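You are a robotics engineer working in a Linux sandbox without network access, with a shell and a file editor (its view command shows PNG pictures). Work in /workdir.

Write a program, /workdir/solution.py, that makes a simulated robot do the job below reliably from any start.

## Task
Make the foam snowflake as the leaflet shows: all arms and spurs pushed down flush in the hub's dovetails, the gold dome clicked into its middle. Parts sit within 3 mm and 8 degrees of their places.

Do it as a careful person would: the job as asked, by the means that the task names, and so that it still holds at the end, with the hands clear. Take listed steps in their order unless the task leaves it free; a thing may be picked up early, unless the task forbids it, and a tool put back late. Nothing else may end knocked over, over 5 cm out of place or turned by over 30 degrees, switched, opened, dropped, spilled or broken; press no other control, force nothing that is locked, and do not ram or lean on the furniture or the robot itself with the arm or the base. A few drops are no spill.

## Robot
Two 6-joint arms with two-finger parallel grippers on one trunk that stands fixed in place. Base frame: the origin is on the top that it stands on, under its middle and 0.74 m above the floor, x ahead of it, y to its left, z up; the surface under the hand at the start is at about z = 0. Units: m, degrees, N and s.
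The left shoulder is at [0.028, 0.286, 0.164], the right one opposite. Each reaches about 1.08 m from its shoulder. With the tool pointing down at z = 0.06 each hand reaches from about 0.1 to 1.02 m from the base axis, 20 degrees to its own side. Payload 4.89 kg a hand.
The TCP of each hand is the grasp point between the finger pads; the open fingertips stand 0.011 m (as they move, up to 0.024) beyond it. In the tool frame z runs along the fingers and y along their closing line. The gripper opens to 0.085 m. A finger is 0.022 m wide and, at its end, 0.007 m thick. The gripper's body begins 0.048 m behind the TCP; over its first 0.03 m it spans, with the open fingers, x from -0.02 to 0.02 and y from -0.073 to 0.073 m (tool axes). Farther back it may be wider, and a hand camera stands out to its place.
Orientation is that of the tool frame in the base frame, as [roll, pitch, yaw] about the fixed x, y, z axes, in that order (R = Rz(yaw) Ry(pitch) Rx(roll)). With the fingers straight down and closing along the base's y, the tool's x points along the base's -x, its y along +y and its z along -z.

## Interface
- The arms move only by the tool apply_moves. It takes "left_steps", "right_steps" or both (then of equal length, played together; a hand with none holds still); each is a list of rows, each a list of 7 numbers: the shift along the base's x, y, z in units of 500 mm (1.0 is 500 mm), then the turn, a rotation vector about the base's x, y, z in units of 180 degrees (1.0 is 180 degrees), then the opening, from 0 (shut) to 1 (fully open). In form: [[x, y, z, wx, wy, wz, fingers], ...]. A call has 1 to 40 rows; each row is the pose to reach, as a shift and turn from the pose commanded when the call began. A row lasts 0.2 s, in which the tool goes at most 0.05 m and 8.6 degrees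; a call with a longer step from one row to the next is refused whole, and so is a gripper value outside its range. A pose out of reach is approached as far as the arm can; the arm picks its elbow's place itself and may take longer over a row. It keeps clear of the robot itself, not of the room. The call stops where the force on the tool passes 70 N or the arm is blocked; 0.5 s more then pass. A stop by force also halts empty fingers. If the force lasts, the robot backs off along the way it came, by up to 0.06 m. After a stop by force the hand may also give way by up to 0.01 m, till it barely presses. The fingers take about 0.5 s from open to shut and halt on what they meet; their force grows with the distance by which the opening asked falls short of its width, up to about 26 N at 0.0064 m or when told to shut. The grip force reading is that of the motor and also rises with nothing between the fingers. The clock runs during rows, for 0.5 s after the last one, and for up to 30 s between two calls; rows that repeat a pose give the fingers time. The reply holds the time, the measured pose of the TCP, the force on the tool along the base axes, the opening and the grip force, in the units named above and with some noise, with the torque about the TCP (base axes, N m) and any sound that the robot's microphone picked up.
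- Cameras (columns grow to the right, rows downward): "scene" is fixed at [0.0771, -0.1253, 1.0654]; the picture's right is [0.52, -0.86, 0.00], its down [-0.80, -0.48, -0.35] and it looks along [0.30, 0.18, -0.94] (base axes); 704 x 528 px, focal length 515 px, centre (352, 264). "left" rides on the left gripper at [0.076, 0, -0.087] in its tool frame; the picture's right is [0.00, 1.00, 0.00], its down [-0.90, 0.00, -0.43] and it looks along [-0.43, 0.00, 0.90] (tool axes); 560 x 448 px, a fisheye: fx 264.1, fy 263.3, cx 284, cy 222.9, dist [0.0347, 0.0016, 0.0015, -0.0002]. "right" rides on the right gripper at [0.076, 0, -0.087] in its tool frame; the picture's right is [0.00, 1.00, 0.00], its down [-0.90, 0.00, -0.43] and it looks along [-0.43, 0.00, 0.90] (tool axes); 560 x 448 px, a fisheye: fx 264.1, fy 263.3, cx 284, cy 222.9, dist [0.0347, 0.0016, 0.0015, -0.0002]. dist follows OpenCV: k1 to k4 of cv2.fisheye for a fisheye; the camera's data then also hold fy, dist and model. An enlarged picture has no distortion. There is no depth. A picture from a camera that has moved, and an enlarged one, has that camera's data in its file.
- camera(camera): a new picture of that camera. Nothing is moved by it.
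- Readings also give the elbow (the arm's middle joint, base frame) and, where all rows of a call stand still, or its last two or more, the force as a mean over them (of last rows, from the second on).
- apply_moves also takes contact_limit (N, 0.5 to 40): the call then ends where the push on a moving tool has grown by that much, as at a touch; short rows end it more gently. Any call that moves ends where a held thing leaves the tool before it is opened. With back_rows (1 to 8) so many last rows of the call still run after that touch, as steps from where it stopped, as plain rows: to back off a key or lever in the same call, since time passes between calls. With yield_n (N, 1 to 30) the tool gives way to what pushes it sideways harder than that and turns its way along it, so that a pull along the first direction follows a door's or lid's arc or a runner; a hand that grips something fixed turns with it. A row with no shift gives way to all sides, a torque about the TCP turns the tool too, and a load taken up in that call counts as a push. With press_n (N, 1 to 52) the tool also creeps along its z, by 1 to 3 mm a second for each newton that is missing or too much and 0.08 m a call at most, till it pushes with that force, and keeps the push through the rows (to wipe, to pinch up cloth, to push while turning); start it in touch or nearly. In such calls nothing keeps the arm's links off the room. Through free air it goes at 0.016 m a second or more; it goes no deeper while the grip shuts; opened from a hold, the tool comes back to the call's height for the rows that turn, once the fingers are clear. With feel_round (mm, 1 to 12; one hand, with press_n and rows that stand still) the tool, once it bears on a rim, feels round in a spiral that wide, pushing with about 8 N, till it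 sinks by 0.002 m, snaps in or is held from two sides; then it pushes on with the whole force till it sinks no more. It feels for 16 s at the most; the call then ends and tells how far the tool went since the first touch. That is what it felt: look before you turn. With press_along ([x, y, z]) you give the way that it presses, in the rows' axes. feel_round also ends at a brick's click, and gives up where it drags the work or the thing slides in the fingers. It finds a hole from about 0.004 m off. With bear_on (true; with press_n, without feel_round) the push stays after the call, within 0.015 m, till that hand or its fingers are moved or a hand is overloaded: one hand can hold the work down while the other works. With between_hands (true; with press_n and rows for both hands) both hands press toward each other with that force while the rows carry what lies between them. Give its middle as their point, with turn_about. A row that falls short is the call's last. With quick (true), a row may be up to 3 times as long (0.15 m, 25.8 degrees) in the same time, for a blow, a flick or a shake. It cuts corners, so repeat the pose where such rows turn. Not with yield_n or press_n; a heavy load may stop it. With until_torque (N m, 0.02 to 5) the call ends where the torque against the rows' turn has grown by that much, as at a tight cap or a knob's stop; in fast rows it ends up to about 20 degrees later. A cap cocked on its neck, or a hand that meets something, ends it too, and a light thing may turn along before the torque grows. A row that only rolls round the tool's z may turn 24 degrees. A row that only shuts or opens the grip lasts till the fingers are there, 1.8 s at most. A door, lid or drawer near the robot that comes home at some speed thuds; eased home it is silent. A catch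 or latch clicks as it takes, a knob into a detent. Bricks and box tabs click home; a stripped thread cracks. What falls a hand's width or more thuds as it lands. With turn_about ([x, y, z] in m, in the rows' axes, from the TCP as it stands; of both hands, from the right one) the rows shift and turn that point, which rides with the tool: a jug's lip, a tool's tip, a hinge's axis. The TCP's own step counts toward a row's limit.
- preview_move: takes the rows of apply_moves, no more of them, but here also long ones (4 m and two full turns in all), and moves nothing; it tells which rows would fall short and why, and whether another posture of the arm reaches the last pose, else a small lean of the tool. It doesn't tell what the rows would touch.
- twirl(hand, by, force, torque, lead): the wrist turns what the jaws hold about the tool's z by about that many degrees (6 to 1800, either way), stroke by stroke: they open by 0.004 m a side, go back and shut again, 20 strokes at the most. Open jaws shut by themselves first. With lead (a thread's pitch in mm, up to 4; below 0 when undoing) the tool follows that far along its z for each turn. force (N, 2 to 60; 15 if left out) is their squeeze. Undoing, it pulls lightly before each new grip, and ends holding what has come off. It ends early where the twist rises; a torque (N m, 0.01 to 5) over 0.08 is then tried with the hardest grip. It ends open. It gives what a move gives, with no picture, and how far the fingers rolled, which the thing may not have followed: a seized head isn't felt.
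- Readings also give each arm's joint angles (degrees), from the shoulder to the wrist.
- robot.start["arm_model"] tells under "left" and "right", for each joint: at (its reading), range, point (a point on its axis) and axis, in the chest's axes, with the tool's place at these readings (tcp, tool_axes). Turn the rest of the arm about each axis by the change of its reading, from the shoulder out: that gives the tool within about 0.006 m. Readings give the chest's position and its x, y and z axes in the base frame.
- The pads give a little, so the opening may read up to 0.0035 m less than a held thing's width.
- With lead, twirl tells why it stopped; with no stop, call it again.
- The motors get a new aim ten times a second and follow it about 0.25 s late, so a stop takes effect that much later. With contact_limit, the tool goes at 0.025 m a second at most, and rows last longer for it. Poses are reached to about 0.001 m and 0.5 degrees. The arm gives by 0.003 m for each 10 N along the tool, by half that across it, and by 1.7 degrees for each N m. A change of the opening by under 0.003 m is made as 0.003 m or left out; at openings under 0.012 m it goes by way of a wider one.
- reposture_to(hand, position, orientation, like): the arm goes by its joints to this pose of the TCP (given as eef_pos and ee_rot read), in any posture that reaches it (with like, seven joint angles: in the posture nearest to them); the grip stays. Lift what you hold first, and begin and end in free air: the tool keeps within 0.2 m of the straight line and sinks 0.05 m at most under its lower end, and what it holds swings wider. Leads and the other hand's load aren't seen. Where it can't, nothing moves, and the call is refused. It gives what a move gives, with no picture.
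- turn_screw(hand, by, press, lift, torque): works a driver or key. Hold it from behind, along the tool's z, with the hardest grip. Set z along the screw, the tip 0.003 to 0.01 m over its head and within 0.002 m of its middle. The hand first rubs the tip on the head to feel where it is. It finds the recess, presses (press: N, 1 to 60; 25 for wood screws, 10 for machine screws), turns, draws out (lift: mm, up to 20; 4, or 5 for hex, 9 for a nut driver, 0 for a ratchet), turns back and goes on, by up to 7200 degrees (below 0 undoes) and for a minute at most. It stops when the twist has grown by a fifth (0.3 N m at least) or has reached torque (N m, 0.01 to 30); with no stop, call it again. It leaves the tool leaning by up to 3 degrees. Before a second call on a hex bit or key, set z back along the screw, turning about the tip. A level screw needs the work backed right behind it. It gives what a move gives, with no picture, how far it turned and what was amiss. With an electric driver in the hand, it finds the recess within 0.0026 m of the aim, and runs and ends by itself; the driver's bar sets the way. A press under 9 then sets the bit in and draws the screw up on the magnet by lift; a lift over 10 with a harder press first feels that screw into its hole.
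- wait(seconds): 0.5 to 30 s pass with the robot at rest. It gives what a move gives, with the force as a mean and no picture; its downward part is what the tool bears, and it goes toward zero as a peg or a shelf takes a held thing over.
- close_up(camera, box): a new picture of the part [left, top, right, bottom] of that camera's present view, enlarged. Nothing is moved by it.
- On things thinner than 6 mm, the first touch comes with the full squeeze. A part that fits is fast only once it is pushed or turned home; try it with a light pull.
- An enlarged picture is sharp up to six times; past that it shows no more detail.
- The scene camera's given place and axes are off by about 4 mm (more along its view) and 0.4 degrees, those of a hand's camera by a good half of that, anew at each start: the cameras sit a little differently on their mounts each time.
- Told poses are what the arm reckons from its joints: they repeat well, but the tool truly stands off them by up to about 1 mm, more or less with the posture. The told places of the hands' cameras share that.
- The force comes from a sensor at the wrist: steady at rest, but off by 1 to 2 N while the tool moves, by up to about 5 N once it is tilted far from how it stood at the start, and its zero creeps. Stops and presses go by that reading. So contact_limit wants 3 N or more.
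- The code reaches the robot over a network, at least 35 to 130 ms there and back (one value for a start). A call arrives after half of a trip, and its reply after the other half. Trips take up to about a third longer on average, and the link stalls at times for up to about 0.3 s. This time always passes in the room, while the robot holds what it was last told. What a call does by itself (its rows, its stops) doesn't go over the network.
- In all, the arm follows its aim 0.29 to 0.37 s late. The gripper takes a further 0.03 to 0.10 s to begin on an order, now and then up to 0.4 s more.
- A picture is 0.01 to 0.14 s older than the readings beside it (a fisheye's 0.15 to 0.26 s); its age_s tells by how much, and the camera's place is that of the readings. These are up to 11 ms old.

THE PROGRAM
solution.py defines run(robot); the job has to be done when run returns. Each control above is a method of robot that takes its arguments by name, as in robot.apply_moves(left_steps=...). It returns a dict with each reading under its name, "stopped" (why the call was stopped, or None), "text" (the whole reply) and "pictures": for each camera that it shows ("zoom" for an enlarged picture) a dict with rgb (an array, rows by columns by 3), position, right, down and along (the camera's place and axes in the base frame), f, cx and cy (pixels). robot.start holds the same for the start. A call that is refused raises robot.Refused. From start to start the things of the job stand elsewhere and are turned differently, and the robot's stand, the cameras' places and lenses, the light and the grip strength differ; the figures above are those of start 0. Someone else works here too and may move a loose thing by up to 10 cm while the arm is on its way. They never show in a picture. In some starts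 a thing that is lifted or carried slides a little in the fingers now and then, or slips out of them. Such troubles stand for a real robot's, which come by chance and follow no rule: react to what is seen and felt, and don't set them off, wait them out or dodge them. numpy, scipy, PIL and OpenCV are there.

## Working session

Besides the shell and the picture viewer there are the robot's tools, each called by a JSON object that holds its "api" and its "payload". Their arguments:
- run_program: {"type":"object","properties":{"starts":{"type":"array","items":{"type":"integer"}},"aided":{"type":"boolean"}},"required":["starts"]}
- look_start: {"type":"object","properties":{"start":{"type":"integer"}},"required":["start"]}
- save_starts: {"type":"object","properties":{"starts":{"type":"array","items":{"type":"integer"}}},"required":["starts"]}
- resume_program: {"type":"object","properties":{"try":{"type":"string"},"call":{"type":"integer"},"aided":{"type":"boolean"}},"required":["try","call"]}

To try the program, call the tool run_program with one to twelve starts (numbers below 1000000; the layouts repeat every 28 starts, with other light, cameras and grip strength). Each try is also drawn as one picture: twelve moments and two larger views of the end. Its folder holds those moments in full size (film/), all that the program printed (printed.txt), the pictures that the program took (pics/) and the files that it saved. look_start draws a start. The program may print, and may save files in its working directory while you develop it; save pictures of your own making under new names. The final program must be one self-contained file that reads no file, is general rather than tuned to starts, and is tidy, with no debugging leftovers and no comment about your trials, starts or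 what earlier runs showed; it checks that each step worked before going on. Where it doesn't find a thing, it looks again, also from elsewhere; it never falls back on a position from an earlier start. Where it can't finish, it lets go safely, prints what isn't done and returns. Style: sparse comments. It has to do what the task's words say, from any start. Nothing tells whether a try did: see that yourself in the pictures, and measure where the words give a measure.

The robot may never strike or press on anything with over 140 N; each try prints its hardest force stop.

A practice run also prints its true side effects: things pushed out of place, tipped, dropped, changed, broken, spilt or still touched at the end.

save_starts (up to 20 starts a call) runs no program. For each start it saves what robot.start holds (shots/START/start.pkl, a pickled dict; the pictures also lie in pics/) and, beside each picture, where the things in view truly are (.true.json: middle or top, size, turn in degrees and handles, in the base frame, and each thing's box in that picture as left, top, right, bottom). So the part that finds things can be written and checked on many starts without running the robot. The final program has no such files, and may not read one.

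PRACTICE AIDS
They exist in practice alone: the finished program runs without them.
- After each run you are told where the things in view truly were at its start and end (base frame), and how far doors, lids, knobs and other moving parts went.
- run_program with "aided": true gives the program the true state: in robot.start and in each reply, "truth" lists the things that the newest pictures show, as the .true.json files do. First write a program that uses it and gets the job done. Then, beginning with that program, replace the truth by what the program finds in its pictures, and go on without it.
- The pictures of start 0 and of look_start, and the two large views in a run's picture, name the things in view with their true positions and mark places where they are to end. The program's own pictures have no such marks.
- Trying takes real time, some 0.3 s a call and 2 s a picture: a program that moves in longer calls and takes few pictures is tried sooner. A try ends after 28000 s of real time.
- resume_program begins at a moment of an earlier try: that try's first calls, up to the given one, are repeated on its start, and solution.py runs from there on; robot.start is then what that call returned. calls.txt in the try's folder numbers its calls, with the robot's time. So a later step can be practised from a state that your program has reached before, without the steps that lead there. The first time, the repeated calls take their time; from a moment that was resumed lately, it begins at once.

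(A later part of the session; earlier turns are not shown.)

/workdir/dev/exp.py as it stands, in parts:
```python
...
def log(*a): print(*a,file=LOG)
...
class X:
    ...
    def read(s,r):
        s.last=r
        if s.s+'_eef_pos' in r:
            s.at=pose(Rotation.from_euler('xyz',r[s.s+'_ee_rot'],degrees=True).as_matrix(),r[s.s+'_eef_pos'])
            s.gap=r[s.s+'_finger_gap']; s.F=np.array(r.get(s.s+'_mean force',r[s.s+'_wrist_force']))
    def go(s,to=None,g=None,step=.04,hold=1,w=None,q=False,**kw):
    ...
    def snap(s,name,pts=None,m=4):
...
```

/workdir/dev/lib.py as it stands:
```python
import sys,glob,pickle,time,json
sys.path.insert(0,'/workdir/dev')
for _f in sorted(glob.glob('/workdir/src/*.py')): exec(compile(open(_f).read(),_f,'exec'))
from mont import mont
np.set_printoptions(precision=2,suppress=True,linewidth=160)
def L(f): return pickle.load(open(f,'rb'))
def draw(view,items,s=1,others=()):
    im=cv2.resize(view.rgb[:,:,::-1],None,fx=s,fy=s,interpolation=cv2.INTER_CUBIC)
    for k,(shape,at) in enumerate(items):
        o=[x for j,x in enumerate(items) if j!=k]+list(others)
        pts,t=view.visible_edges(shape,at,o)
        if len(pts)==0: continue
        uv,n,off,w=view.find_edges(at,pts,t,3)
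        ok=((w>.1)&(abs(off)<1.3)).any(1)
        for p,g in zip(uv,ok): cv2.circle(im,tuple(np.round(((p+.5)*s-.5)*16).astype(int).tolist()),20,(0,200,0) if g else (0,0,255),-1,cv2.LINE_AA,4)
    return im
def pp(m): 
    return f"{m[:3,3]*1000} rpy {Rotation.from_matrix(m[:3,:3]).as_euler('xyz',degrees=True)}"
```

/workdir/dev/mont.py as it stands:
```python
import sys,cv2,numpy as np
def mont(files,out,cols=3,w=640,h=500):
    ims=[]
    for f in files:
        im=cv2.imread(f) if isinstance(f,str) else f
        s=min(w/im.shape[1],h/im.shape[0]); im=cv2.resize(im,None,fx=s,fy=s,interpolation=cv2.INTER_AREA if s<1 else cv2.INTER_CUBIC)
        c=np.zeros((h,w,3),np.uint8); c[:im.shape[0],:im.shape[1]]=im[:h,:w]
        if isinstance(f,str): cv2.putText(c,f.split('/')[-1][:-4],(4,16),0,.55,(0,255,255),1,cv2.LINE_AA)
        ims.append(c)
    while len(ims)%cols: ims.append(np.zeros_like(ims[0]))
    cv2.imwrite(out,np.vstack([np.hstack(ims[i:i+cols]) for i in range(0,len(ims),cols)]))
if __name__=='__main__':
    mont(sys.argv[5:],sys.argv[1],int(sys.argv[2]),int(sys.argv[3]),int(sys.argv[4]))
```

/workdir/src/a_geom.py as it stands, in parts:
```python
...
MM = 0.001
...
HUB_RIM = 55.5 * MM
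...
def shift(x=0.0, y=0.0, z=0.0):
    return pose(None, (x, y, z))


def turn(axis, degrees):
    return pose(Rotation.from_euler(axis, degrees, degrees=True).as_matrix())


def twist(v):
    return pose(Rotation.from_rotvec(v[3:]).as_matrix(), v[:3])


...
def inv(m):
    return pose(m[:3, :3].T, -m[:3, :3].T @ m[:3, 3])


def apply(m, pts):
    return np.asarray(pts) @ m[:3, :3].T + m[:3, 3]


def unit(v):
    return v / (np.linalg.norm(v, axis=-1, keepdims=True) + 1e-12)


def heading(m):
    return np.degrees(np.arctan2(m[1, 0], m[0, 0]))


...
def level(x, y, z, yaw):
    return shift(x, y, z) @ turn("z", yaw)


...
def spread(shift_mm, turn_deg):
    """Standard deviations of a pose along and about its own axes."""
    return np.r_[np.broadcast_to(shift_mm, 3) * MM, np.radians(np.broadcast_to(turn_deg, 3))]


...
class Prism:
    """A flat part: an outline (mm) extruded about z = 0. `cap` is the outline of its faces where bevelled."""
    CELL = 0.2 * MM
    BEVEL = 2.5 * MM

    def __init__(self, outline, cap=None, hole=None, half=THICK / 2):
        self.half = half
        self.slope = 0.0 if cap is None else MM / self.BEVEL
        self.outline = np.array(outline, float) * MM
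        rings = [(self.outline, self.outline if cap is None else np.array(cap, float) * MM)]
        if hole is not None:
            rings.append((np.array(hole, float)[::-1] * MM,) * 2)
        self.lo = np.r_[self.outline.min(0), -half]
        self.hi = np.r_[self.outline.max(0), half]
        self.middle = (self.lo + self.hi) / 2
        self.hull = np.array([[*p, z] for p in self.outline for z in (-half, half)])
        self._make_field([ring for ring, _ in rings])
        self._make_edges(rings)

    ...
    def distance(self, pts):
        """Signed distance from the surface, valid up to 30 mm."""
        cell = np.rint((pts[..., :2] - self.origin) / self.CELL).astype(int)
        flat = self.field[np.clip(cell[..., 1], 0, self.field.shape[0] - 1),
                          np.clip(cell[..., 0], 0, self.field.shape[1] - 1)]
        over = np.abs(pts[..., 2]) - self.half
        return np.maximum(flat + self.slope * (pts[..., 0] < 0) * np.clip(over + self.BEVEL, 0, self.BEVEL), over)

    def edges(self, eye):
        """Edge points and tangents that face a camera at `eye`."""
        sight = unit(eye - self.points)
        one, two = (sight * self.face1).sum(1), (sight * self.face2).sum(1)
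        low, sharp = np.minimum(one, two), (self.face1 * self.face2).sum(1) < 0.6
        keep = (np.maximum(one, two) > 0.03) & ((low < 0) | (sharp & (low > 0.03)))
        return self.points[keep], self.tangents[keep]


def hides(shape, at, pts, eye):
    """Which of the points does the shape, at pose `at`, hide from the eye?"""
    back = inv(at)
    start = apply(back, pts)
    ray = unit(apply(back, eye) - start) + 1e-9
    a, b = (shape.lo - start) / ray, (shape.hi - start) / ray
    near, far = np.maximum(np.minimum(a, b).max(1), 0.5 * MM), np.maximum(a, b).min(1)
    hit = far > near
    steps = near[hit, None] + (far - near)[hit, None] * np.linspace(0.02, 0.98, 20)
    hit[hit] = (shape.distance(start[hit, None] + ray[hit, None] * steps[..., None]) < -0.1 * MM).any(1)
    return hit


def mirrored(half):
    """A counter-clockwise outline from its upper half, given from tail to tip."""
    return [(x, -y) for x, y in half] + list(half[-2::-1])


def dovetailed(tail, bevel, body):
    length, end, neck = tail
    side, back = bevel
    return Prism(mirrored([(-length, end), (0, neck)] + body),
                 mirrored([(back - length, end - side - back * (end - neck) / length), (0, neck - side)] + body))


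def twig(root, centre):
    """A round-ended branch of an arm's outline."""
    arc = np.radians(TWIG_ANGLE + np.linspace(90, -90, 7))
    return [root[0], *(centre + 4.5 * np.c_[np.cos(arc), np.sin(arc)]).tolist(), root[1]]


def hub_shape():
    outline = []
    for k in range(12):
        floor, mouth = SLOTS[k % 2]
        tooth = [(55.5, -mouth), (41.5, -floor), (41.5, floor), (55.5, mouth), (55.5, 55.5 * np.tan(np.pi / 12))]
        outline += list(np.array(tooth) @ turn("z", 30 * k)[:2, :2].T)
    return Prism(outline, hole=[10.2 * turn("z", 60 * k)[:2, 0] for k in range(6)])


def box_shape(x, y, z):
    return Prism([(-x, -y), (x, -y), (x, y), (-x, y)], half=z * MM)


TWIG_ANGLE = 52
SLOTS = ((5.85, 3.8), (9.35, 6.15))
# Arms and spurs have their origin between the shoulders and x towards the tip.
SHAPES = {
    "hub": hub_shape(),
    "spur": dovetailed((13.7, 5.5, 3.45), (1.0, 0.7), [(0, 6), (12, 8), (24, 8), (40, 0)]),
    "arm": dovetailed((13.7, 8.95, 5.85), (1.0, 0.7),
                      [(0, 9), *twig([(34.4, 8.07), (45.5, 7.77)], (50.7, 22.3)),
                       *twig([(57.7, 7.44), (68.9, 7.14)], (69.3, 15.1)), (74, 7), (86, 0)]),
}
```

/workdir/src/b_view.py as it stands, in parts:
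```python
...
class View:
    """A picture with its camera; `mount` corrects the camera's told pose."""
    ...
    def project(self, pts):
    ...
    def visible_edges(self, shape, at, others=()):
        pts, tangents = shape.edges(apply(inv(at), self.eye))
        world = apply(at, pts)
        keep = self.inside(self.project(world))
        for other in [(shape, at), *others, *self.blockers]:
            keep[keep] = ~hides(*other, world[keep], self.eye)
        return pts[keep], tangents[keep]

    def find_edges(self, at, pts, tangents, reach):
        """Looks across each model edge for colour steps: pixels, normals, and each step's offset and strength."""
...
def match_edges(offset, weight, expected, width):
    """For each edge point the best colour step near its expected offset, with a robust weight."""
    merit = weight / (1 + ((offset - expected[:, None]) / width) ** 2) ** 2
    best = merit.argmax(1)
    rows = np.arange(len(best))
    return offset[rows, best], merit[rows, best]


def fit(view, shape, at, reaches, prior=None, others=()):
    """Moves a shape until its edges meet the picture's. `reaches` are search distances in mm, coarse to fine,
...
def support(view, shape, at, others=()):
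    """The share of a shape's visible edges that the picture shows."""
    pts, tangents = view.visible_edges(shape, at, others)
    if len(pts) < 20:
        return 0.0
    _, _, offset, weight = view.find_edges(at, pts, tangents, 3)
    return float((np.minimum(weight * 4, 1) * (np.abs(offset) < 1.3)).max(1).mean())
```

```bash
cd /workdir; d=$(ls -d runs/* | tail -1); cd $d; sed -e 's/  */ /g; s/err \[[^]]*\]//; s/T \[[^]]*\]//' log.txt | cut -c1-200; python3 ../../dev/mont.py /tmp/a.png 4 420 420 shov0.png shov1.png sin.png sout.png ahov0.png ahov1.png ain.png aout.png
```

```text
pre [ 315.72 -269.08 24.2 ] rpy [ 0.25 0.47 -79.66] 0.8914728760719299
go [ 317.8 -283. 39.1]  F [0.18 0.33 0.63]  gap 0.0148 0.8 
go [ 317.8 -283. 39.1]  F [0.24 0.36 0.81]  gap 0.0153 0.9 
go [ 317.8 -283. 39.1]  F [0.19 0.4 0.75]  gap 0.014 1.9 
go [ 317.9 -283. 39.1]  F [0.26 0.34 0.58]  gap 0.0136 4.1 stopped in row 5 (right hand): the held thing left the tool; the commanded pose is now the measured one stopped in row 5 (right hand): the he
go [ 317.8 -282.9 39.2]  F [-0.03 0.45 0.83]  gap 0.0097 23.0 
go [ 317.8 -282.9 39.2]  F [-0.06 0.55 0.45]  gap 0.0144 1.2 
inh [2.7 0.04 0.13] rpy [-0.06 0.07 0.03] 0.91 hub [378.8 -19.67 22.72] rpy [ 0. 0.06 -0.01] 0.87
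 rel [27.1 -0.4 25.01] rpy [0.13 0.01 0.07]
inh [ 2.64 -0.17 0.06] rpy [-0.05 0.16 0.03] 0.88 hub [378.43 -19.81 22.63] rpy [-0.03 0.03 -0. ] 0.81
 rel [ 0.35 -0.04 23.63] rpy [-0.32 0.04 0.07]
go [445.8 -20.1 60.5]  F [ 0.17 -0.06 0. ]  gap 0.0144 1.7 
go [445.8 -20.1 60.5]  F [ 0.15 -0.13 0.01]  gap 0.0144 1.4 
 d [ 0.53 0.02 19.45] [ 0.4 -0.02 0.13]
 d [ 0.43 0.02 17.45] [0.38 0.1 0.47]
 d [ 0.53 -0.18 15.65] [0.29 0.27 0.36]
 d [ 0.23 0.02 13.45] [0.1 0.39 0.24]
 d [ 0.33 0.02 11.35] [-0.2 0.03 0.25]
 d [0.43 0.02 9.45] [-0.08 0.12 0.56]
 d [ 0.63 -0.08 7.45] [0.13 0.29 0.1 ]
 d [ 0.43 -0.18 5.35] [ 0.51 -0.06 -0.04]
 d [0.43 0.12 3.25] [ 0.04 -0.24 0.13]
 d [0.53 0.02 1.35] [ 0.4 -0.18 0.1 ]
 d [ 0.43 0.12 -0.65] [-0.11 -0.18 0.8 ]
 d [ 0.54 0.02 -2.05] [ 0.04 -0.08 2.04]
 d [ 0.57 -0.1 -3.67] [-0.4 -0.88 3.58]
 d [ 0.57 -0.1 -3.77] [-1.6 -1.53 8.2 ]
 d [ 0.57 -0.1 -3.77] [-2.95 -2.44 13.4 ]
 d [ 0.67 -0.03 -3.77] [-4.16 -3.29 18.26]
go [445.9 -20.2 36.1]  F [ 0.13 -0.33 0.39]  gap 0.0276 0.2 
 out [-0.03 -0.01 0.37] rpy [-1. -0.04 0.24] 0.78899085521698 0.8208913207054138
pre [ 389.19 -158.16 23.03] rpy [ 0.12 0.12 154.29] 0.9758303165435791
go [ 376.5 -151.8 39.7]  F [ 0.13 -0.04 0.08]  gap 0.0164 1.3 
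go [ 376.5 -151.8 39.7]  F [ 0.11 -0.04 0.04]  gap 0.0176 0.8 
go [ 376.5 -151.8 39.8]  F [ 0.13 -0.21 0.31]  gap 0.0155 1.6 
go [ 376.5 -151.8 39.9]  F [ 0.02 -0.51 0.34]  gap 0.0144 4.0 
go [ 376.5 -151.8 40. ]  F [-0.08 -0.31 0.42]  gap 0.0108 22.3 
go [ 376.5 -151.8 40. ]  F [-0.03 -0.2 -0.12]  gap 0.0164 1.7 
inh [ 1.66 -0.37 -0.05] rpy [-0.02 0.22 0.07] 0.86 hub [376.97 -18.67 22.71] rpy [-0.2 0.11 0.01] 0.91
 rel [25.14 -2.33 25.35] rpy [-0.03 -0.28 0.15]
inh [ 1.4 -0.54 -0.25] rpy [-0.03 0.33 -0.03] 0.91 hub [377.01 -19.04 22.81] rpy [-0.14 0.06 0. ] 0.80
 rel [ 0.45 0.6 23.7 ] rpy [-0.09 0.29 -0.34]
go [377.3 49.6 62.2]  F [ 0.3 0.46 -0.16]  gap 0.0164 1.5 
go [376.2 49.6 62.1]  F [0.45 0.24 0.03]  gap 0.0164 1.9 
 d [ 0.39 0.21 19.01] [0.02 0.57 0.33]
 d [ 0.5 0.51 16.41] [0.06 0.44 0.27]
 d [ 0.5 0.61 14.61] [0.34 0.24 0.24]
 d [ 0.71 0.4 12.61] [ 0.46 0.39 -0.04]
 d [ 0.41 0.4 10.41] [0.55 0.02 0.16]
 d [0.52 0.5 8.51] [0.24 0.12 0.38]
 d [0.72 0.4 6.41] [ 0.12 -0.06 0.2 ]
 d [0.63 0.39 4.31] [ 0.34 -0.25 0.25]
 d [0.53 0.39 2.31] [ 0.64 -0.33 0.35]
 d [0.84 0.49 0.11] [ 0.35 -0.17 0.02]
 d [ 0.84 0.39 -1.09] [ 0.28 -0.08 0.52]
 d [ 0.61 0.29 -2.47] [0.2 0.05 1.85] stopped in row 3 (right hand): the held thing left the tool; the commanded pose is now the measured one
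 d [ 0.52 0.49 -4.27] [0.22 0.28 1.42]
 d [ 0.82 0.35 -4.87] [-0.12 -0.01 3.93]
 d [ 0.79 0.25 -4.94] [-1.64 -1.29 9.84]
 d [ 0.89 0.25 -4.94] [-2.8 -2.38 14.75]
go [376.4 50.1 36. ]  F [0.41 0.18 0.14]  gap 0.0284 0.0 
 out [0.05 0.45 0.31] rpy [0.06 0.08 0.21] 0.9657320976257324 0.8006352782249451
```

View /tmp/a.png

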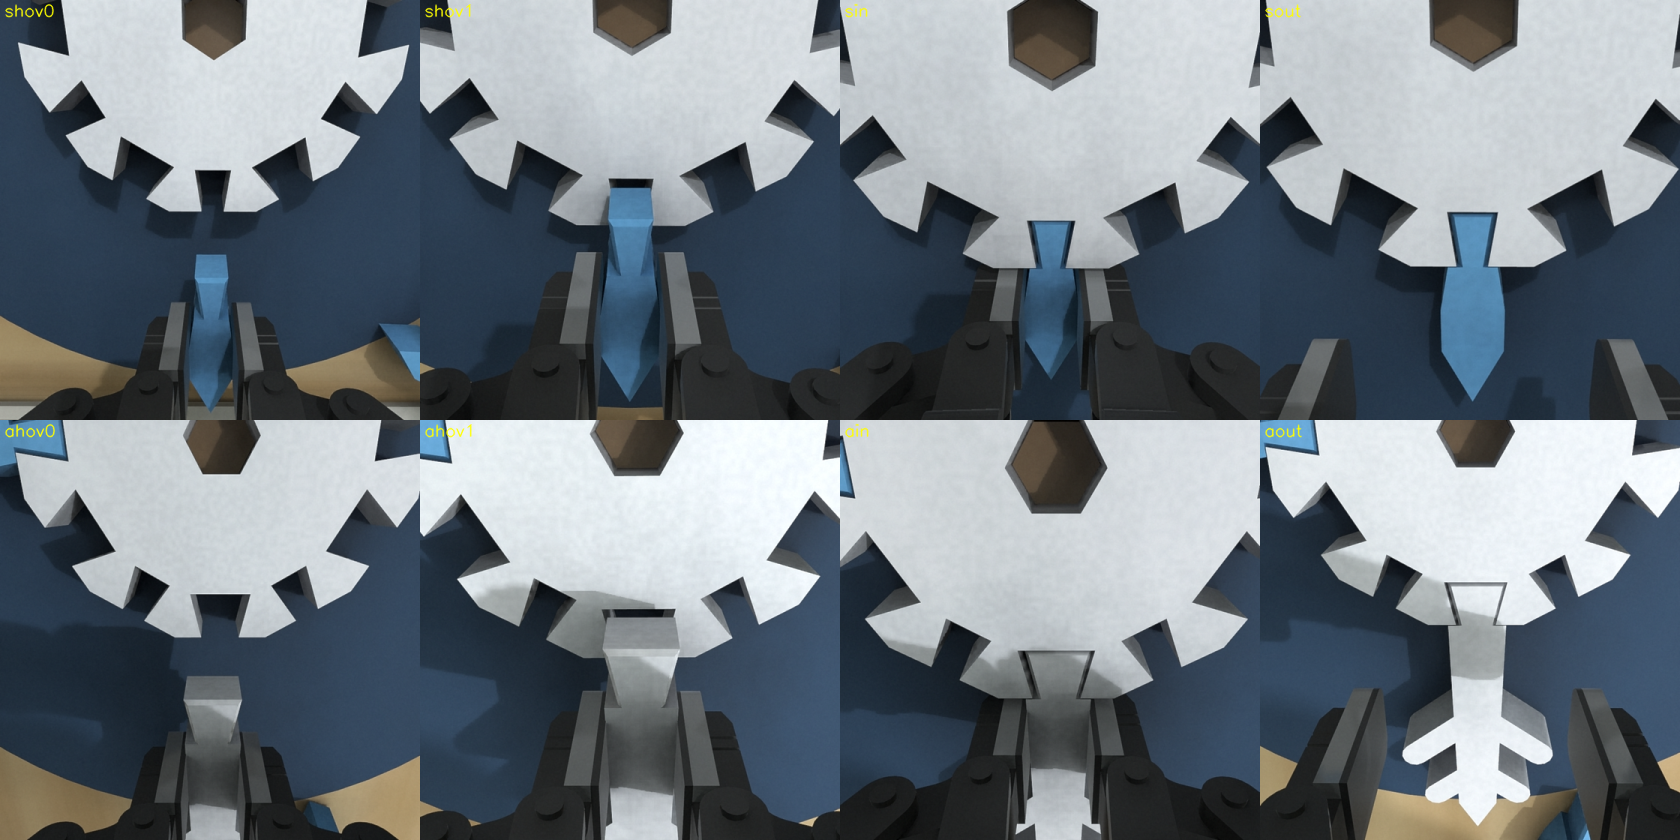

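```bash
cd /workdir; cat > dev/t3.py <<'EOF'
exec(open('/workdir/dev/lib.py').read())
import copy
from scipy.optimize import least_squares
FLIP=turn('y',180)
def tip(g): return (11+np.sqrt(57.15**2-(g/MM/2-5.5)**2)-43.56)*MM
def V(f):
    p=L(f)
    if 'tool' not in p: return View(p),None,None
    g=p['gap']; tool=p['tool']
    fing=[(box_shape(11,3.9,19),tool@shift(0,j*(g/2+3.5*MM),tip(g)-19*MM)) for j in(-1,1)]+[(box_shape(14,14,15),tool@shift(0,j*(g/2+14*MM),tip(g)-50*MM)) for j in(-1,1)]
    return View(p,None,fing),g,tool
def scaled(S,s):
    T=copy.copy(S); s=np.array(s); c=S.middle; T.points=(S.points-c)*s+c; T.tangents=unit(S.tangents*s); T.face1=unit(S.face1/s); T.face2=unit(S.face2/s)
    T.distance=lambda p:S.distance((p-c)/s+c); T.lo=(S.lo-c)*s+c; T.hi=(S.hi-c)*s+c; return T
def joint(views,ats,make,x0,sig,reaches,fixpose=False,psig=None):
    """shape params x + poses"""
    x=np.array(x0,float); ats=list(ats)
    for reach in reaches:
        S=make(x); obs=[]
        for v,at in zip(views,ats):
            pts,t=v.visible_edges(S,at)
            idx=np.array([np.argmin(abs(S.points-p).sum(1)) for p in pts])
            uv,n,off,w=v.find_edges(at,pts,t,reach); f,m=match_edges(off,w,np.zeros(len(uv)),reach*.6)
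            obs.append((idx,uv,n,f,np.sqrt(m)))
        dS=[]
        for i in range(len(x)):
            for e in (.003,-.003):
                P=make(x+np.eye(len(x))[i]*e).points
                if len(P)==len(S.points): dS.append((P-S.points)/e); break
        dS=np.array(dS)
        def res(z):
            P=S.points+np.tensordot(z[:len(x)],dS,1); r=[(x+z[:len(x)]-x0)/sig]
            for j,(v,at,(idx,uv,n,f,w)) in enumerate(zip(views,ats,obs)):
                d=z[len(x)+6*j:][:6]; r.append(w*(((v.project(apply(at@twist(d*1e-3),P[idx]))-uv)*n).sum(1)-f))
                if psig is not None: r.append(d*1e-3/psig)
            return np.concatenate(r)
        z=least_squares(res,np.zeros(len(x)+6*len(views)),loss='soft_l1',f_scale=.5).x
        ats=[at@twist(z[len(x)+6*j:][:6]*1e-3) for j,at in enumerate(ats)]; x=x+z[:len(x)]
    return x,ats
d='runs/008_start9/'; d4='runs/004_start9/'
A={'spur':level(.317,-.282,.022,-80)@shift(-.013),'arm':level(.358,-.142,.022,154)@shift(-.036)}
def mk_spur(x):
    Prism.BEVEL=x[5]*MM; return dovetailed(x[:3],x[3:5],[(0,x[6]),(x[7],x[8]),(x[9],x[8]),(x[10],0)])
def mk_arm(x):
    Prism.BEVEL=x[5]*MM; w=lambda s:x[6]+(x[8]-x[6])*s/x[7]
    return dovetailed(x[:3],x[3:5],[(0,x[6]),*twig([(x[10],w(x[10])),(x[11],w(x[11]))],x[12:14]),*twig([(x[14],w(x[14])),(x[15],w(x[15]))],x[16:18]),(x[7],x[8]),(x[9],0)])
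for k,mk,x0,w in [('spur',mk_spur,[13.7,5.5,3.45,1,.7,2.5,6,12,8,24,40],16),('arm',mk_arm,[13.7,8.95,5.85,1,.7,2.5,9,74,7,86,34.4,45.5,50.7,22.3,57.7,68.9,69.3,15.1],17.8)]:
    c=k[0]; vs=[V(f)[0] for f in (d+c+'pre.pkl',d+c+'sq1.pkl',d4+k+'z0.pkl',d4+k+'z1.pkl')]
    ats=[fit(v,SHAPES[k],A[k],[5,3,1.5,.7,.3])[0] for v in vs]
    x,ats=joint(vs,ats,mk,x0,np.array([1]*len(x0)),[6,4,3,2.5]); print(k,x)
    S=mk(x); print([round(support(v,S,a),2) for v,a in zip(vs,ats)],[round(a[2,3]*1000,2) for a in ats])
    at=ats[1]
    for i in (2,0,10,4,6,8):
        v,g,tool=V(d+f'{c}sq{i}.pkl'); sy=(g+.3*MM)/(w*MM); s0=[sy**-.2,sy,sy**-.2]
        m,_=fit(v,scaled(S,s0),at,[3,2,1,.5],prior=(at,spread([2,2,.05],[.1,.1,.5])))
        s,(m,)=joint([v],[m],lambda s:scaled(S,s),s0,np.array([.2]*3),[10,6,4,3,2.5],psig=spread([2,2,.03],[.05,.05,.5]))
        print(' gap',g,'scale',np.round(s,3).tolist(),'sy*w %.2f'%(s[1]*w),pp(inv(at)@m),'%.2f'%support(v,scaled(S,s),m))
def mk_hub(x):
    o=[]
    for k in range(12):
        f,m=x[2+2*(k%2):][:2]
        o+=list(np.array([(x[0],-m),(x[1],-f),(x[1],f),(x[0],m),(x[0],x[0]*np.tan(np.pi/12))])@turn('z',30*k)[:2,:2].T)
    return Prism(o,hole=[x[6]*turn('z',60*k)[:2,0] for k in range(6)])
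vs=[V(d4+f'hubz{i}.pkl')[0] for i in range(5)]+[V(d+'shov0.pkl')[0]]
ats=[fit(v,SHAPES['hub'],level(.377,-.02,.022,0),[5,3,1.5,.7,.3])[0] for v in vs]
x,ats=joint(vs,ats,mk_hub,[55.5,41.5,5.85,3.8,9.35,6.15,10.2],np.array([.001,1,1,1,1,1,1]),[3,2.5]); print('hub',x,[round(a[2,3]*1000,2) for a in ats])
EOF
python3 dev/t3.py; python3 - <<'EOF'
import cv2,numpy as np
im=cv2.imread('/workdir/runs/007_start9/d2.png').astype(float)
import pickle; p=pickle.load(open('/workdir/runs/007_start9/d2.pkl','rb'))
m=(im[...,2]-im[...,0]>25); s=np.linalg.norm(p['position']-[.3798,-.1194,.238])/p['f']*1000
ys=np.where(m.any(1))[0]; print(s,[(round((y-ys[0])*s,1),round(float(np.ptp(np.where(m[y])[0])+1)*s/2,1)) for y in ys[::9]])
im=cv2.imread('/workdir/runs/007_start9/d6.png'); cv2.imwrite('/tmp/a.png',np.hstack([cv2.resize(im[:,130:430],None,fx=1.5,fy=1.5),cv2.resize(cv2.imread('/workdir/runs/007_start9/d5.png')[:,50:430],None,fx=1.5,fy=1.5)]))
p=pickle.load(open('/workdir/runs/007_start9/d6.pkl','rb')); print(p['f'],p['position'],p['along'],p['cx'],p['cy'])
EOF
```

```text
spur [13.95  5.52  3.44  1.03  1.03  1.51  6.02 12.18  8.   23.95 39.94]
[0.97, 0.89, 1.0, 0.99] [np.float64(22.9), np.float64(22.52), np.float64(22.59), np.float64(22.95)]
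 gap 0.0153 scale [1.0, 0.948, 1.001] sy*w 15.17 [ 0.03 -0.02 -0.02] rpy [-0.02 -0.02  0.09] 0.93
 gap 0.0148 scale [1.003, 0.918, 0.994] sy*w 14.69 [ 0.09 -0.04 -0.01] rpy [ 0.04 -0.01  0.02] 0.87
 gap 0.0144 scale [0.999, 0.912, 1.002] sy*w 14.59 [ 1.09 -0.   -0.01] rpy [-0.07  0.05 -0.09] 0.91
 gap 0.014 scale [1.004, 0.883, 0.992] sy*w 14.13 [ 0.11 -0.05 -0.01] rpy [-0.05  0.02  0.28] 0.94
 gap 0.0136 scale [0.984, 0.825, 1.166] sy*w 13.19 [-0.53  0.14  0.  ] rpy [-0.03 -0.02 -0.02] 0.88
 gap 0.0097 scale [1.077, 0.623, 1.097] sy*w 9.97 [ 0.73 -0.15 -0.  ] rpy [-0.    0.02 -0.67] 0.56
arm [13.94  9.03  5.8   1.05  0.97  1.47  9.03 73.79  7.06 85.85 34.33 45.53 50.72 22.35 57.75 68.96 69.24 15.19]
[0.97, 0.98, 0.95, 0.95] [np.float64(22.53), np.float64(22.28), np.float64(22.03), np.float64(22.9)]
 gap 0.0176 scale [0.999, 0.985, 1.004] sy*w 17.54 [-0.05 -0.02  0.  ] rpy [-0.   -0.03  0.  ] 0.96
 gap 0.0164 scale [1.002, 0.922, 1.002] sy*w 16.41 [ 0.15 -0.01 -0.03] rpy [-0.    0.09  0.01] 0.97
 gap 0.0164 scale [1.002, 0.922, 1.0] sy*w 16.41 [ 0.16 -0.01 -0.03] rpy [0.   0.09 0.01] 0.97
 gap 0.0155 scale [1.003, 0.884, 0.999] sy*w 15.73 [ 0.18  0.01 -0.01] rpy [-0.01  0.1   0.06] 0.99
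 gap 0.0144 scale [1.069, 0.86, 0.423] sy*w 15.31 [ 5.89 -0.03 -0.01] rpy [-0.    0.04  0.11] 0.83
 gap 0.0108 scale [1.033, 0.607, 0.903] sy*w 10.80 [ 0.42 -0.12 -0.  ] rpy [0.03 0.04 0.15] 0.67
hub [55.5  41.55  5.86  3.85  9.39  6.2  10.29] [np.float64(22.07), np.float64(21.97), np.float64(22.4), np.float64(22.41), np.float64(22.61), np.float64(22.59)]
0.16005351401785572 [(np.float64(0.0), np.float64(1.0)), (np.float64(1.4), np.float64(8.4)), (np.float64(2.9), np.float64(8.5)), (np.float64(4.3), np.float64(8.5)), (np.float64(5.8), np.float64(8.5)), (np.float64(7.2), np.float64(8.6)), (np.float64(10.6), np.float64(1.3)), (np.float64(12.0), np.float64(22.0)), (np.float64(13.4), np.float64(22.0)), (np.float64(14.9), np.float64(22.0)), (np.float64(16.3), np.float64(22.0)), (np.float64(17.8), np.float64(22.1)), (np.float64(19.2), np.float64(22.1)), (np.float64(20.6), np.float64(21.8)), (np.float64(22.1), np.float64(21.5)), (np.float64(23.5), np.float64(21.1)), (np.float64(25.0), np.float64(20.3)), (np.float64(26.4), np.float64(19.0)), (np.float64(27.8), np.float64(17.7)), (np.float64(29.3), np.float64(15.4)), (np.float64(30.7), np.float64(0.2))]
689.4 [0.38   0.2144 0.2189] [-0.0015 -0.9863 -0.1653] 283.2 5.0
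```

```bash
cd /workdir; python3 - <<'EOF'
s=open('src/a_geom.py').read()
s=s.replace("import cv2\n","import copy\n\nimport cv2\n",1)
s=s.replace("BEVEL = 2.5 * MM","BEVEL = 1.5 * MM")
s=s.replace("""        self.half = half
        self.slope""","""        self.half = half
        self.scale = np.ones(3)
        self.slope""")
s=s.replace("""        cell = np.rint((pts[..., :2] - self.origin)""","""        pts = pts / self.scale
        cell = np.rint((pts[..., :2] - self.origin)""")
s=s.replace('''        return self.points[keep], self.tangents[keep]

''','''        return self.points[keep], self.tangents[keep]

    def squashed(self, ratio):
        """The same part, narrowed by a grip."""
        other = copy.copy(self)
        other.scale = np.array([1, ratio, 1])
        other.points, other.tangents = self.points * other.scale, unit(self.tangents * other.scale)
        other.face1, other.face2 = unit(self.face1 / other.scale), unit(self.face2 / other.scale)
        return other


class Dome:
    """The centre dome, with its origin where the peg meets the body."""
    RADIUS, SKIRT, CAP, PEG_RADIUS, PEG = np.array([22, 10, 12, 8.5, 10]) * MM

    def __init__(self):
        rise = np.radians(np.linspace(0, 88, 30))
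        body = [(self.RADIUS, 0), *zip(self.RADIUS * np.cos(rise), self.SKIRT + self.CAP * np.sin(rise))]
        peg = [(self.PEG_RADIUS, 0), (self.PEG_RADIUS, MM - self.PEG), (self.PEG_RADIUS - MM, -self.PEG)]
        around = np.radians(np.arange(0, 360, 3))
        self.clouds = [np.array([[r * np.cos(a), r * np.sin(a), z] for r, z in profile for a in around])
                       for profile in (body, peg)]
        self.hull = np.concatenate(self.clouds)[::7]
        self.lo, self.hi = self.hull.min(0), self.hull.max(0)
        self.middle = np.array([0, 0, 8 * MM])

    def distance(self, pts):
        r, z = np.linalg.norm(pts[..., :2], axis=-1), pts[..., 2]
        body = np.maximum(np.hypot(r, np.maximum(z - self.SKIRT, 0) * self.RADIUS / self.CAP) - self.RADIUS, -z)
        return np.minimum(body, np.maximum(r - self.PEG_RADIUS, np.abs(z) - self.PEG))

    def edges(self, eye):
        """Points and tangents of the outline seen from `eye`."""
        sight = unit(self.middle - eye)
        across = np.linalg.svd(sight[None])[2][1:]
        points, tangents = [], []
        for cloud in self.clouds:
            flat = (cloud - eye) @ across.T / ((cloud - eye) @ sight)[:, None]
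            ring = cloud[cv2.convexHull(np.float32(flat * 1000), returnPoints=False)[:, 0]]
            for a, b in zip(ring, np.roll(ring, -1, 0)):
                count = max(1, int(np.linalg.norm(np.cross(b - a, sight)) / MM))
                points += [a + (b - a) * (i + 0.5) / count for i in range(count)]
                tangents += [unit(b - a)] * count
        return np.array(points), np.array(tangents)

''')
a=s.index("def dovetailed"); b=s.index("def twig")
s=s[:a]+'''def dovetailed(end, neck, body):
    """A part whose bevelled tail has these half widths at its end and its neck."""
    return Prism(mirrored([(-14, end), (0, neck)] + body),
                 mirrored([(-13, end - 1.03 - (end - neck) / 14), (0, neck - 1.03)] + body))


'''+s[b:]
s=s.replace("TWIG_ANGLE + ","52 + ").replace("floor, mouth = SLOTS[k % 2]","floor, mouth = (9.39, 6.2) if k % 2 else (5.86, 3.85)").replace("41.5,","41.55,").replace("10.2 *","10.29 *")
s=s[:s.index("TWIG_ANGLE = 52")]+'''# Arms and spurs have their origin between the shoulders and x towards the tip.
SHAPES = {
    "hub": hub_shape(),
    "dome": Dome(),
    "spur": dovetailed(5.5, 3.45, [(0, 6), (12, 8), (24, 8), (40, 0)]),
    "arm": dovetailed(9, 5.8, [(0, 9), *twig([(34.35, 8.07), (45.55, 7.77)], (50.75, 22.35)),
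                               *twig([(57.8, 7.44), (69, 7.14)], (69.3, 15.2)), (74, 7), (86, 0)]),
}
'''
open('src/a_geom.py','w').write(s)
EOF
cat src/a_geom.py src/b_view.py dev/exp.py - > solution.py <<'EOF'
def said(h): return [l for l in h.last['text'].split('\n') if not l.startswith(('t:','left','right','chest'))]
def run(robot):
    l,h=X(robot,'left'),X(robot,'right')
    l.go(shift(.45,.42,.33)@FLIP,q=1); h.go(shift(.35,-.28,.2)@FLIP,q=1)
    hub=level(.377,-.02,.022,0); placed=[]
    for nm,k,at,ang,w,grip,off in [('s','spur',level(.317,-.282,.022,-80)@shift(-.013),0,16,0,2),('a','arm',level(.358,-.142,.022,154)@shift(-.036),90,17.5,11.5,0)]:
        S=SHAPES[k]
        G=shift(.018,0,-.007+tip(w*MM))@FLIP
        if nm=='a': h.go(shift(.35,-.2,.12)@turn('z',60)@FLIP,q=1)
        h.go(shift(z=.06)@at@G,g=.04,hold=3,q=1)
        v=h.snap(nm+'pre',apply(at,S.hull)); at,sc=fit(v,S,at,[5,3,1.5,.7,.3]); log('pre',pp(at),sc)
        h.go(level(*at[:2,3],.022,heading(at))@G,g=.03,step=.015,q=1)
        h.go(g=grip*MM,hold=4)
        inh=inv(h.at)@at; S=S.squashed(h.gap/(w*MM))
        h.go(shift(z=.07)@h.at,q=1)
        slot=hub@turn('z',ang)@shift(HUB_RIM+.4*MM)
        h.go(shift(z=.07)@slot@inv(inh),q=1); inh0=inh
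        for i,(out,up) in enumerate([(.022,.036),(0,.023)]):
            h.go(hub@turn('z',ang)@shift(HUB_RIM+.6*MM+out,0,up)@inv(inh),hold=3,q=1)
            v=h.snap(f'{nm}hov{i}',np.r_[apply(h.at@inh,S.hull[S.hull[:,0]<.045]),apply(hub@turn('z',ang),[[0,-.04,.01],[0,.04,.01]])])
            m,sc=fit(v,S,h.at@inh,[2,1,.5,.3],prior=(h.at@inh,spread([2,2,2],[.3,.3,.5]))); hub,s2=fit(v,SHAPES['hub'],hub,[4,2,1,.5,.3],others=[(S,m)]+placed)
            inh=inv(h.at)@m
            log('inh',pp(inv(inh0)@inh),'%.2f'%sc,'%.2f'%s2); log('  rel',pp(inv(hub@turn('z',ang)@shift(HUB_RIM))@m))
        to=hub@turn('z',ang)@shift(HUB_RIM+.6*MM,off*MM,.0215)@inv(inh)
        h.go(to,hold=3,q=1)
        for i in range(12):
            h.go(shift(z=-.002)@h.at,hold=2,q=1)
            log('  d',(inv(hub@turn('z',ang)@shift(HUB_RIM))@h.at@inh)[:3,3]*1000,h.F,*said(h))
            if h.F[2]>15: break
        h.go(g=.026,hold=3); h.go(shift(z=.04)@h.at,hold=3,g=.05,q=1)
        at=hub@turn('z',ang)@shift(HUB_RIM); S=SHAPES[k]
        def look(n):
            v=h.snap(nm+n,np.r_[apply(at,S.hull),apply(hub@turn('z',ang),[[0,-.04,.01],[0,.04,.01]])])
            m,sc=fit(v,S,at,[2,1,.5,.3],others=[(SHAPES['hub'],hub)]); hb,s2=fit(v,SHAPES['hub'],hub,[2,1,.5,.3],others=[(S,m)]+placed)
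            log(' ',n,pp(inv(hb@turn('z',ang)@shift(HUB_RIM))@m),'%.2f %.2f'%(sc,s2),'hubz',hb[2,3])
        look('out'); placed.append((S,at))
        P=at@shift(-.004,0,.01+.0243)@FLIP
        h.go(shift(z=.01)@P,g=0,hold=4,q=1); h.go(shift(z=-.012)@P,step=.004,contact_limit=25); h.go(hold=2); h.go(shift(z=.04)@P,g=.05,hold=2,q=1); look('pressed')
    h.go(shift(z=.03)@at@G,g=.028,q=1); h.go(at@G,q=1,step=.01); h.go(g=.0135,hold=4)
    for i in range(3): h.go(shift(z=.002)@h.at,hold=2)
    v=h.snap('pull',np.r_[apply(at,S.hull),apply(hub@turn('z',ang),[[0,-.04,.01],[0,.04,.01]])])
    h.go(at@G,q=1); h.go(g=.028,hold=3,q=1); h.go(shift(z=.07)@h.at,q=1)
    S=SHAPES['dome']; at=shift(.539,-.331,.022)
    h.go(shift(.4,-.2,.15)@turn('z',0)@FLIP,g=.085,q=1); h.go(shift(.539,-.331,.1)@FLIP,q=1,hold=3)
    v=h.snap('dpre',apply(at,S.hull)); m,sc=fit(v,S,at,[5,3,1.5,.7,.3]); log('dome',pp(m),sc)
    h.go(shift(*m[:2,3],.024+tip(.044))@FLIP,step=.015,g=.06,q=1); h.go(g=0,hold=4); inh=inv(h.at)@m
    h.go(shift(z=.07)@h.at,q=1); h.go(shift(z=.07)@hub@inv(inh),q=1)
    for i,(out,up) in enumerate([(.04,.04),(0,.023)]):
        h.go(hub@shift(out,0,up)@inv(inh),hold=3,q=1)
        v=h.snap(f'dhov{i}',np.r_[apply(h.at@inh,S.hull),apply(hub,SHAPES['hub'].hull)])
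        m,sc=fit(v,S,h.at@inh,[2,1,.5,.3],prior=(h.at@inh,spread(2,.3))); hub,s2=fit(v,SHAPES['hub'],hub,[4,2,1,.5,.3],others=[(S,m)]+placed)
        inh=inv(h.at)@m; log('inh',pp(inh),'%.2f'%sc,'%.2f'%s2); log('  rel',pp(inv(hub)@m))
    h.go(hub@shift(0,0,.021)@inv(inh),hold=3,q=1)
    for i in range(20):
        h.go(shift(z=-.0015)@h.at,hold=2,q=1)
        log('  d',(inv(hub)@h.at@inh)[:3,3]*1000,h.F,*said(h))
        if h.F[2]>35: break
    h.go(g=.06,hold=3); h.go(shift(z=.05)@h.at,hold=3,g=.085,q=1)
    v=h.snap('dout',apply(hub,SHAPES['hub'].hull)); m,sc=fit(v,S,hub@shift(z=.01),[3,1.5,.7,.3]); hub,s2=fit(v,SHAPES['hub'],hub,[2,1,.5,.3],others=[(S,m)]+placed); log('dome',pp(inv(hub)@m),sc)
EOF
```

```text
(no output)
```

{"api": "run_program", "payload": {"starts": [9]}}

```text
start 9: the program ran to its end; ended at 162 s after 111 calls; force stops 0; side effects: none; picture: runs/009_start9/film.png
truly, at the start (base frame, m): snowflake arm middle [0.29, 0.361, 0.022], turned 97.0 degrees; snowflake spur middle [0.339, 0.149, 0.022], turned 68.0 degrees; snowflake arm middle [0.219, -0.107, 0.022], turned -80.0 degrees; snowflake spur middle [0.174, 0.081, 0.01], turned 117.0 degrees; snowflake arm middle [0.17, 0.256, 0.01], turned 65.0 degrees; snowflake spur middle [0.236, 0.013, 0.022], turned -98.0 degrees; snowflake arm middle [0.358, -0.142, 0.022], turned 154.0 degrees; snowflake spur middle [0.317, -0.282, 0.022], turned -80.0 degrees; snowflake arm middle [0.479, 0.323, 0.022], turned 170.0 degrees; snowflake spur middle [0.506, 0.082, 0.022], turned -119.0 degrees; snowflake arm middle [0.443, -0.316, 0.022], turned -31.0 degrees; snowflake spur middle [0.201, -0.297, 0.008], turned 94.0 degrees; centre dome middle [0.539, -0.331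, 0.028], turned -99.0 degrees; snowflake leaflet middle [0.636, -0.02, 0.145], turned -90.0 degrees; snowflake kit board middle [0.479, -0.02, 0.012], turned -90.0 degrees; snowflake hub middle [0.377, -0.02, 0.022], turned -90.0 degrees
truly, at the end (base frame, m): snowflake arm middle [0.29, 0.361, 0.022], turned 97.0 degrees; snowflake spur middle [0.339, 0.149, 0.022], turned 68.0 degrees; snowflake arm middle [0.22, -0.107, 0.022], turned -80.0 degrees; snowflake spur middle [0.174, 0.081, 0.01], turned 117.0 degrees; snowflake arm middle [0.17, 0.256, 0.01], turned 65.0 degrees; snowflake spur middle [0.236, 0.013, 0.022], turned -98.0 degrees; snowflake arm middle [0.365, 0.077, 0.022], turned 58.0 degrees; snowflake spur middle [0.459, -0.051, 0.02], turned -14.0 degrees; snowflake arm middle [0.479, 0.323, 0.022], turned 170.0 degrees; snowflake spur middle [0.506, 0.082, 0.022], turned -119.0 degrees; snowflake arm middle [0.443, -0.316, 0.022], turned -31.0 degrees; snowflake spur middle [0.201, -0.297, 0.008], turned 94.0 degrees; centre dome middle [0.371, -0.023, 0.056], turned -96.0 degrees; snowflake hub middle [0.382, -0.019, 0.031], turned -102.0 degrees; snowflake kit board middle [0.479, -0.02, 0.012], turned -90.0 degrees; snowflake leaflet middle [0.636, -0.02, 0.145], turned -90.0 degrees
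```

```bash
cd /workdir; d=$(ls -d runs/* | tail -1); cd $d; sed -e 's/  */ /g; s/err \[[^]]*\]//; s/T \[[^]]*\]//' log.txt | cut -c1-170; python3 ../../dev/mont.py /tmp/a.png 4 400 400 shov0.png sout.png spressed.png pull.png dpre.png dhov0.png dhov1.png dout.png
```

```text
pre [ 315.84 -270.21 22.35] rpy [ 0.06 -0. -79.71] 0.991525411605835
go [ 319.3 -287.6 39.9]  F [-0.17 0.15 0.75]  gap 0.0097 22.5 
inh [0.3 0.44 0.93] rpy [0.02 0.02 0.11] 0.81 0.87
 rel [21.29 0.63 36.62] rpy [ 0.18 -0.1 0.21]
inh [0.11 0.87 1.38] rpy [0.07 0.01 0.13] 0.80 0.84
 rel [ 0.55 -0.57 23.34] rpy [-0.26 -0.09 0.23]
 d [ 0.32 2.93 19.57] [ 0.33 -0.37 1.08]
 d [ 0.32 2.53 17.97] [ 0.21 -0.16 2.26]
 d [ 0.39 2.93 16.6 ] [ 0.05 -0.32 3.84]
 d [ 0.38 3.03 15.4 ] [-0.03 -0.25 5.47]
 d [ 0.65 2.93 14.23] [-0.3 -0.52 7.88]
 d [ 0.95 3.33 12.83] [-0.25 -0.68 10.14]
 d [ 1.45 3.08 12.03] [-0.58 0.83 10.62]
 d [ 1.07 3.35 10. ] [ 0.97 -0.59 10.97]
 d [0.54 3.36 7.73] [-0.14 0.14 10.85]
 d [1.34 3.08 5.93] [-0.86 0.37 10.56]
 d [1.7 3.35 5.97] [-0.21 -1.61 14.33]
 d [2.35 3.48 5.71] [-0.74 -0.2 18.99]
go [454.5 -17.1 45.7]  F [ 0.37 -0.21 0.75]  gap 0.0256 0.1 
 out [-0.64 1.46 2.58] rpy [ 8.43 -4.48 -1.97] 0.20 0.82 hubz 0.022617190862258642
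go [431.4 -18.6 51.1]  F [ 0. 1.4 13.1]  gap 0.0 13.2 
go [431.6 -18.5 51.1]  F [ 0.51 1.76 13.23]  gap 0.0 13.1 
 pressed [ 0.91 2.5 -2.08] rpy [9.1 3.99 6.63] 0.11 0.07 hubz 0.021411346269215568
pre [ 388.65 -157.8 22.44] rpy [ 0.1 -0.05 154.3 ] 0.9647272229194641
go [ 371.7 -149.4 39.2]  F [0.32 0.11 0.23]  gap 0.0132 5.8 
inh [ 0.16 -0.15 0.33] rpy [-0.12 0.02 0.23] 0.86 0.08
 rel [21.88 -8.47 27.24] rpy [14.08 -4.24 1.06]
inh [ 0.26 -0.29 0.26] rpy [-0.27 0.02 0.3 ] 0.88 0.15
 rel [ 4.43 0.63 21.01] rpy [-0.48 6.33 0.95]
 d [ 0.16 0.47 19.31] [ 0.21 0.36 -0.94]
 d [ 0.27 0.77 17.32] [ 0.14 0.12 -0.3 ]
 d [ 0.27 1.32 15.19] [ 0.02 -0.01 -0.34]
 d [-0.1 1.75 13.87] [-0.07 0.17 0.26]
 d [ 0.01 2.42 12.07] [-0.35 0.8 1.09]
 d [-0.19 2.88 10.68] [-0.05 1.29 1.06]
 d [-0.3 3.42 8.55] [0.43 1.26 1.68]
 d [0.04 3.46 6.59] [0.44 0.92 2.82]
 d [-0.12 3.99 5.04] [0.02 0.88 4.14]
 d [0.34 4.16 4.03] [0.15 0.71 5.11]
 d [-0.12 4.29 2.64] [0.33 1.11 6.42]
 d [0.11 4.58 1.15] [-0.05 0.08 6.97]
go [368.1 52. 51.9]  F [ 0. -0.22 0.26]  gap 0.0256 0.1 
 out [-1.29 3.78 -0.41] rpy [3.4 4.27 0.51] 0.29 0.09 hubz 0.03233673924087722
go [367.6 29.9 62.2]  F [-2.9 0.4 16. ]  gap 0.0 16.8 
go [367.8 29.9 62.1]  F [-3.49 1.41 17.93]  gap 0.0 16.9 
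 pressed [-2.88 0.42 1.01] rpy [0.91 6.91 1.74] 0.18 0.11 hubz 0.030329988120562364
go [372.9 50.9 53. ]  F [ 0.1 0.33 -0.14]  gap 0.0155 6.6 stopped in row 5 (right hand): the held thing left the tool; the commanded pose is now the measured one stopped 
go [373. 51. 54.7]  F [ 0.37 0.21 -0.5 ]  gap 0.0148 2.0 stopped in row 3 (right hand): the held thing left the tool; the commanded pose is now the measured one stopped i
go [373.1 51.2 57. ]  F [ 0.38 0.13 -0.77]  gap 0.0153 3.2 stopped in row 3 (right hand): the held thing left the tool; the commanded pose is now the measured one stopped
go [373.4 50.9 58.6]  F [-0.3 0.3 -0.95]  gap 0.0155 4.7 stopped in row 3 (right hand): the held thing left the tool; the commanded pose is now the measured one stopped i
dome [ 541.01 -330.51 20.4 ] rpy [ 0.76 -1.26 0.53] 0.7387399077415466
go [ 540.7 -329.9 45.8]  F [ 0.32 -0.24 0.18]  gap 0.0435 22.7 
inh [-1.42 0.53 25.62] rpy [-179.25 1.19 179.47] 0.87 0.10
 rel [41.68 5.55 40.69] rpy [-6.6 0.84 -1.26]
inh [-0.74 0.67 25.08] rpy [-179.17 1.18 179.47] 0.88 0.08
 rel [-3.26 0.01 22.95] rpy [-0.54 -3.61 -2.73]
 d [-0.62 -0.06 20.05] [-0.23 0.48 0.56]
 d [-0.62 -0.04 19.53] [-0.85 0.13 4.19]
 d [-0.64 -0.08 19.24] [-1.35 -0.29 7.16]
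 d [-0.81 -0.12 18.97] [-1.63 -0.75 9.62]
 d [-0.73 -0.04 18.84] [-2.09 -1.13 12.31]
 d [-0.47 0.12 18.36] [-2.55 -1.55 16.05]
 d [ 0.19 0.52 17.56] [-1.94 -1.07 17.37]
 d [-0.28 -0.35 17.07] [-1.89 -0.59 19.86]
 d [-0.21 -0.02 16.28] [-1.76 -1.77 20.74]
 d [ 0.15 -0.13 15.4 ] [-1.66 -1.18 22.96]
 d [-0.26 -0.16 13.73] [-1.28 -0.42 23.13]
 d [-0.74 -0.86 12.19] [-1.15 -0.7 23.19]
 d [-1.03 -0.79 10.27] [-1.27 -1.56 23.54]
 d [-1.34 -1.51 9.52] [-1.61 -1.35 22.94]
 d [-2.05 -1.68 7.21] [-1.1 -2.82 21.38]
 d [-2.48 -1.95 6.72] [-1.43 -3.4 23.01]
 d [-2.24 -2.28 5.67] [-2.92 -4.09 24.7 ]
 d [-3.11 -2.53 4.88] [-2.52 -3.83 25.13]
 d [-3.01 -2.53 3.6 ] [-3.66 -3.84 26.17]
 d [-3.29 -2.77 2.35] [-1.97 -3.26 25.01]
go [366.4 -30.1 60.1]  F [0.02 0.88 0.69]  gap 0.0601 0.0 
dome [-1.34 2.03 18.08] rpy [-8.2 8.31 0.3 ] 0.1948719322681427
```

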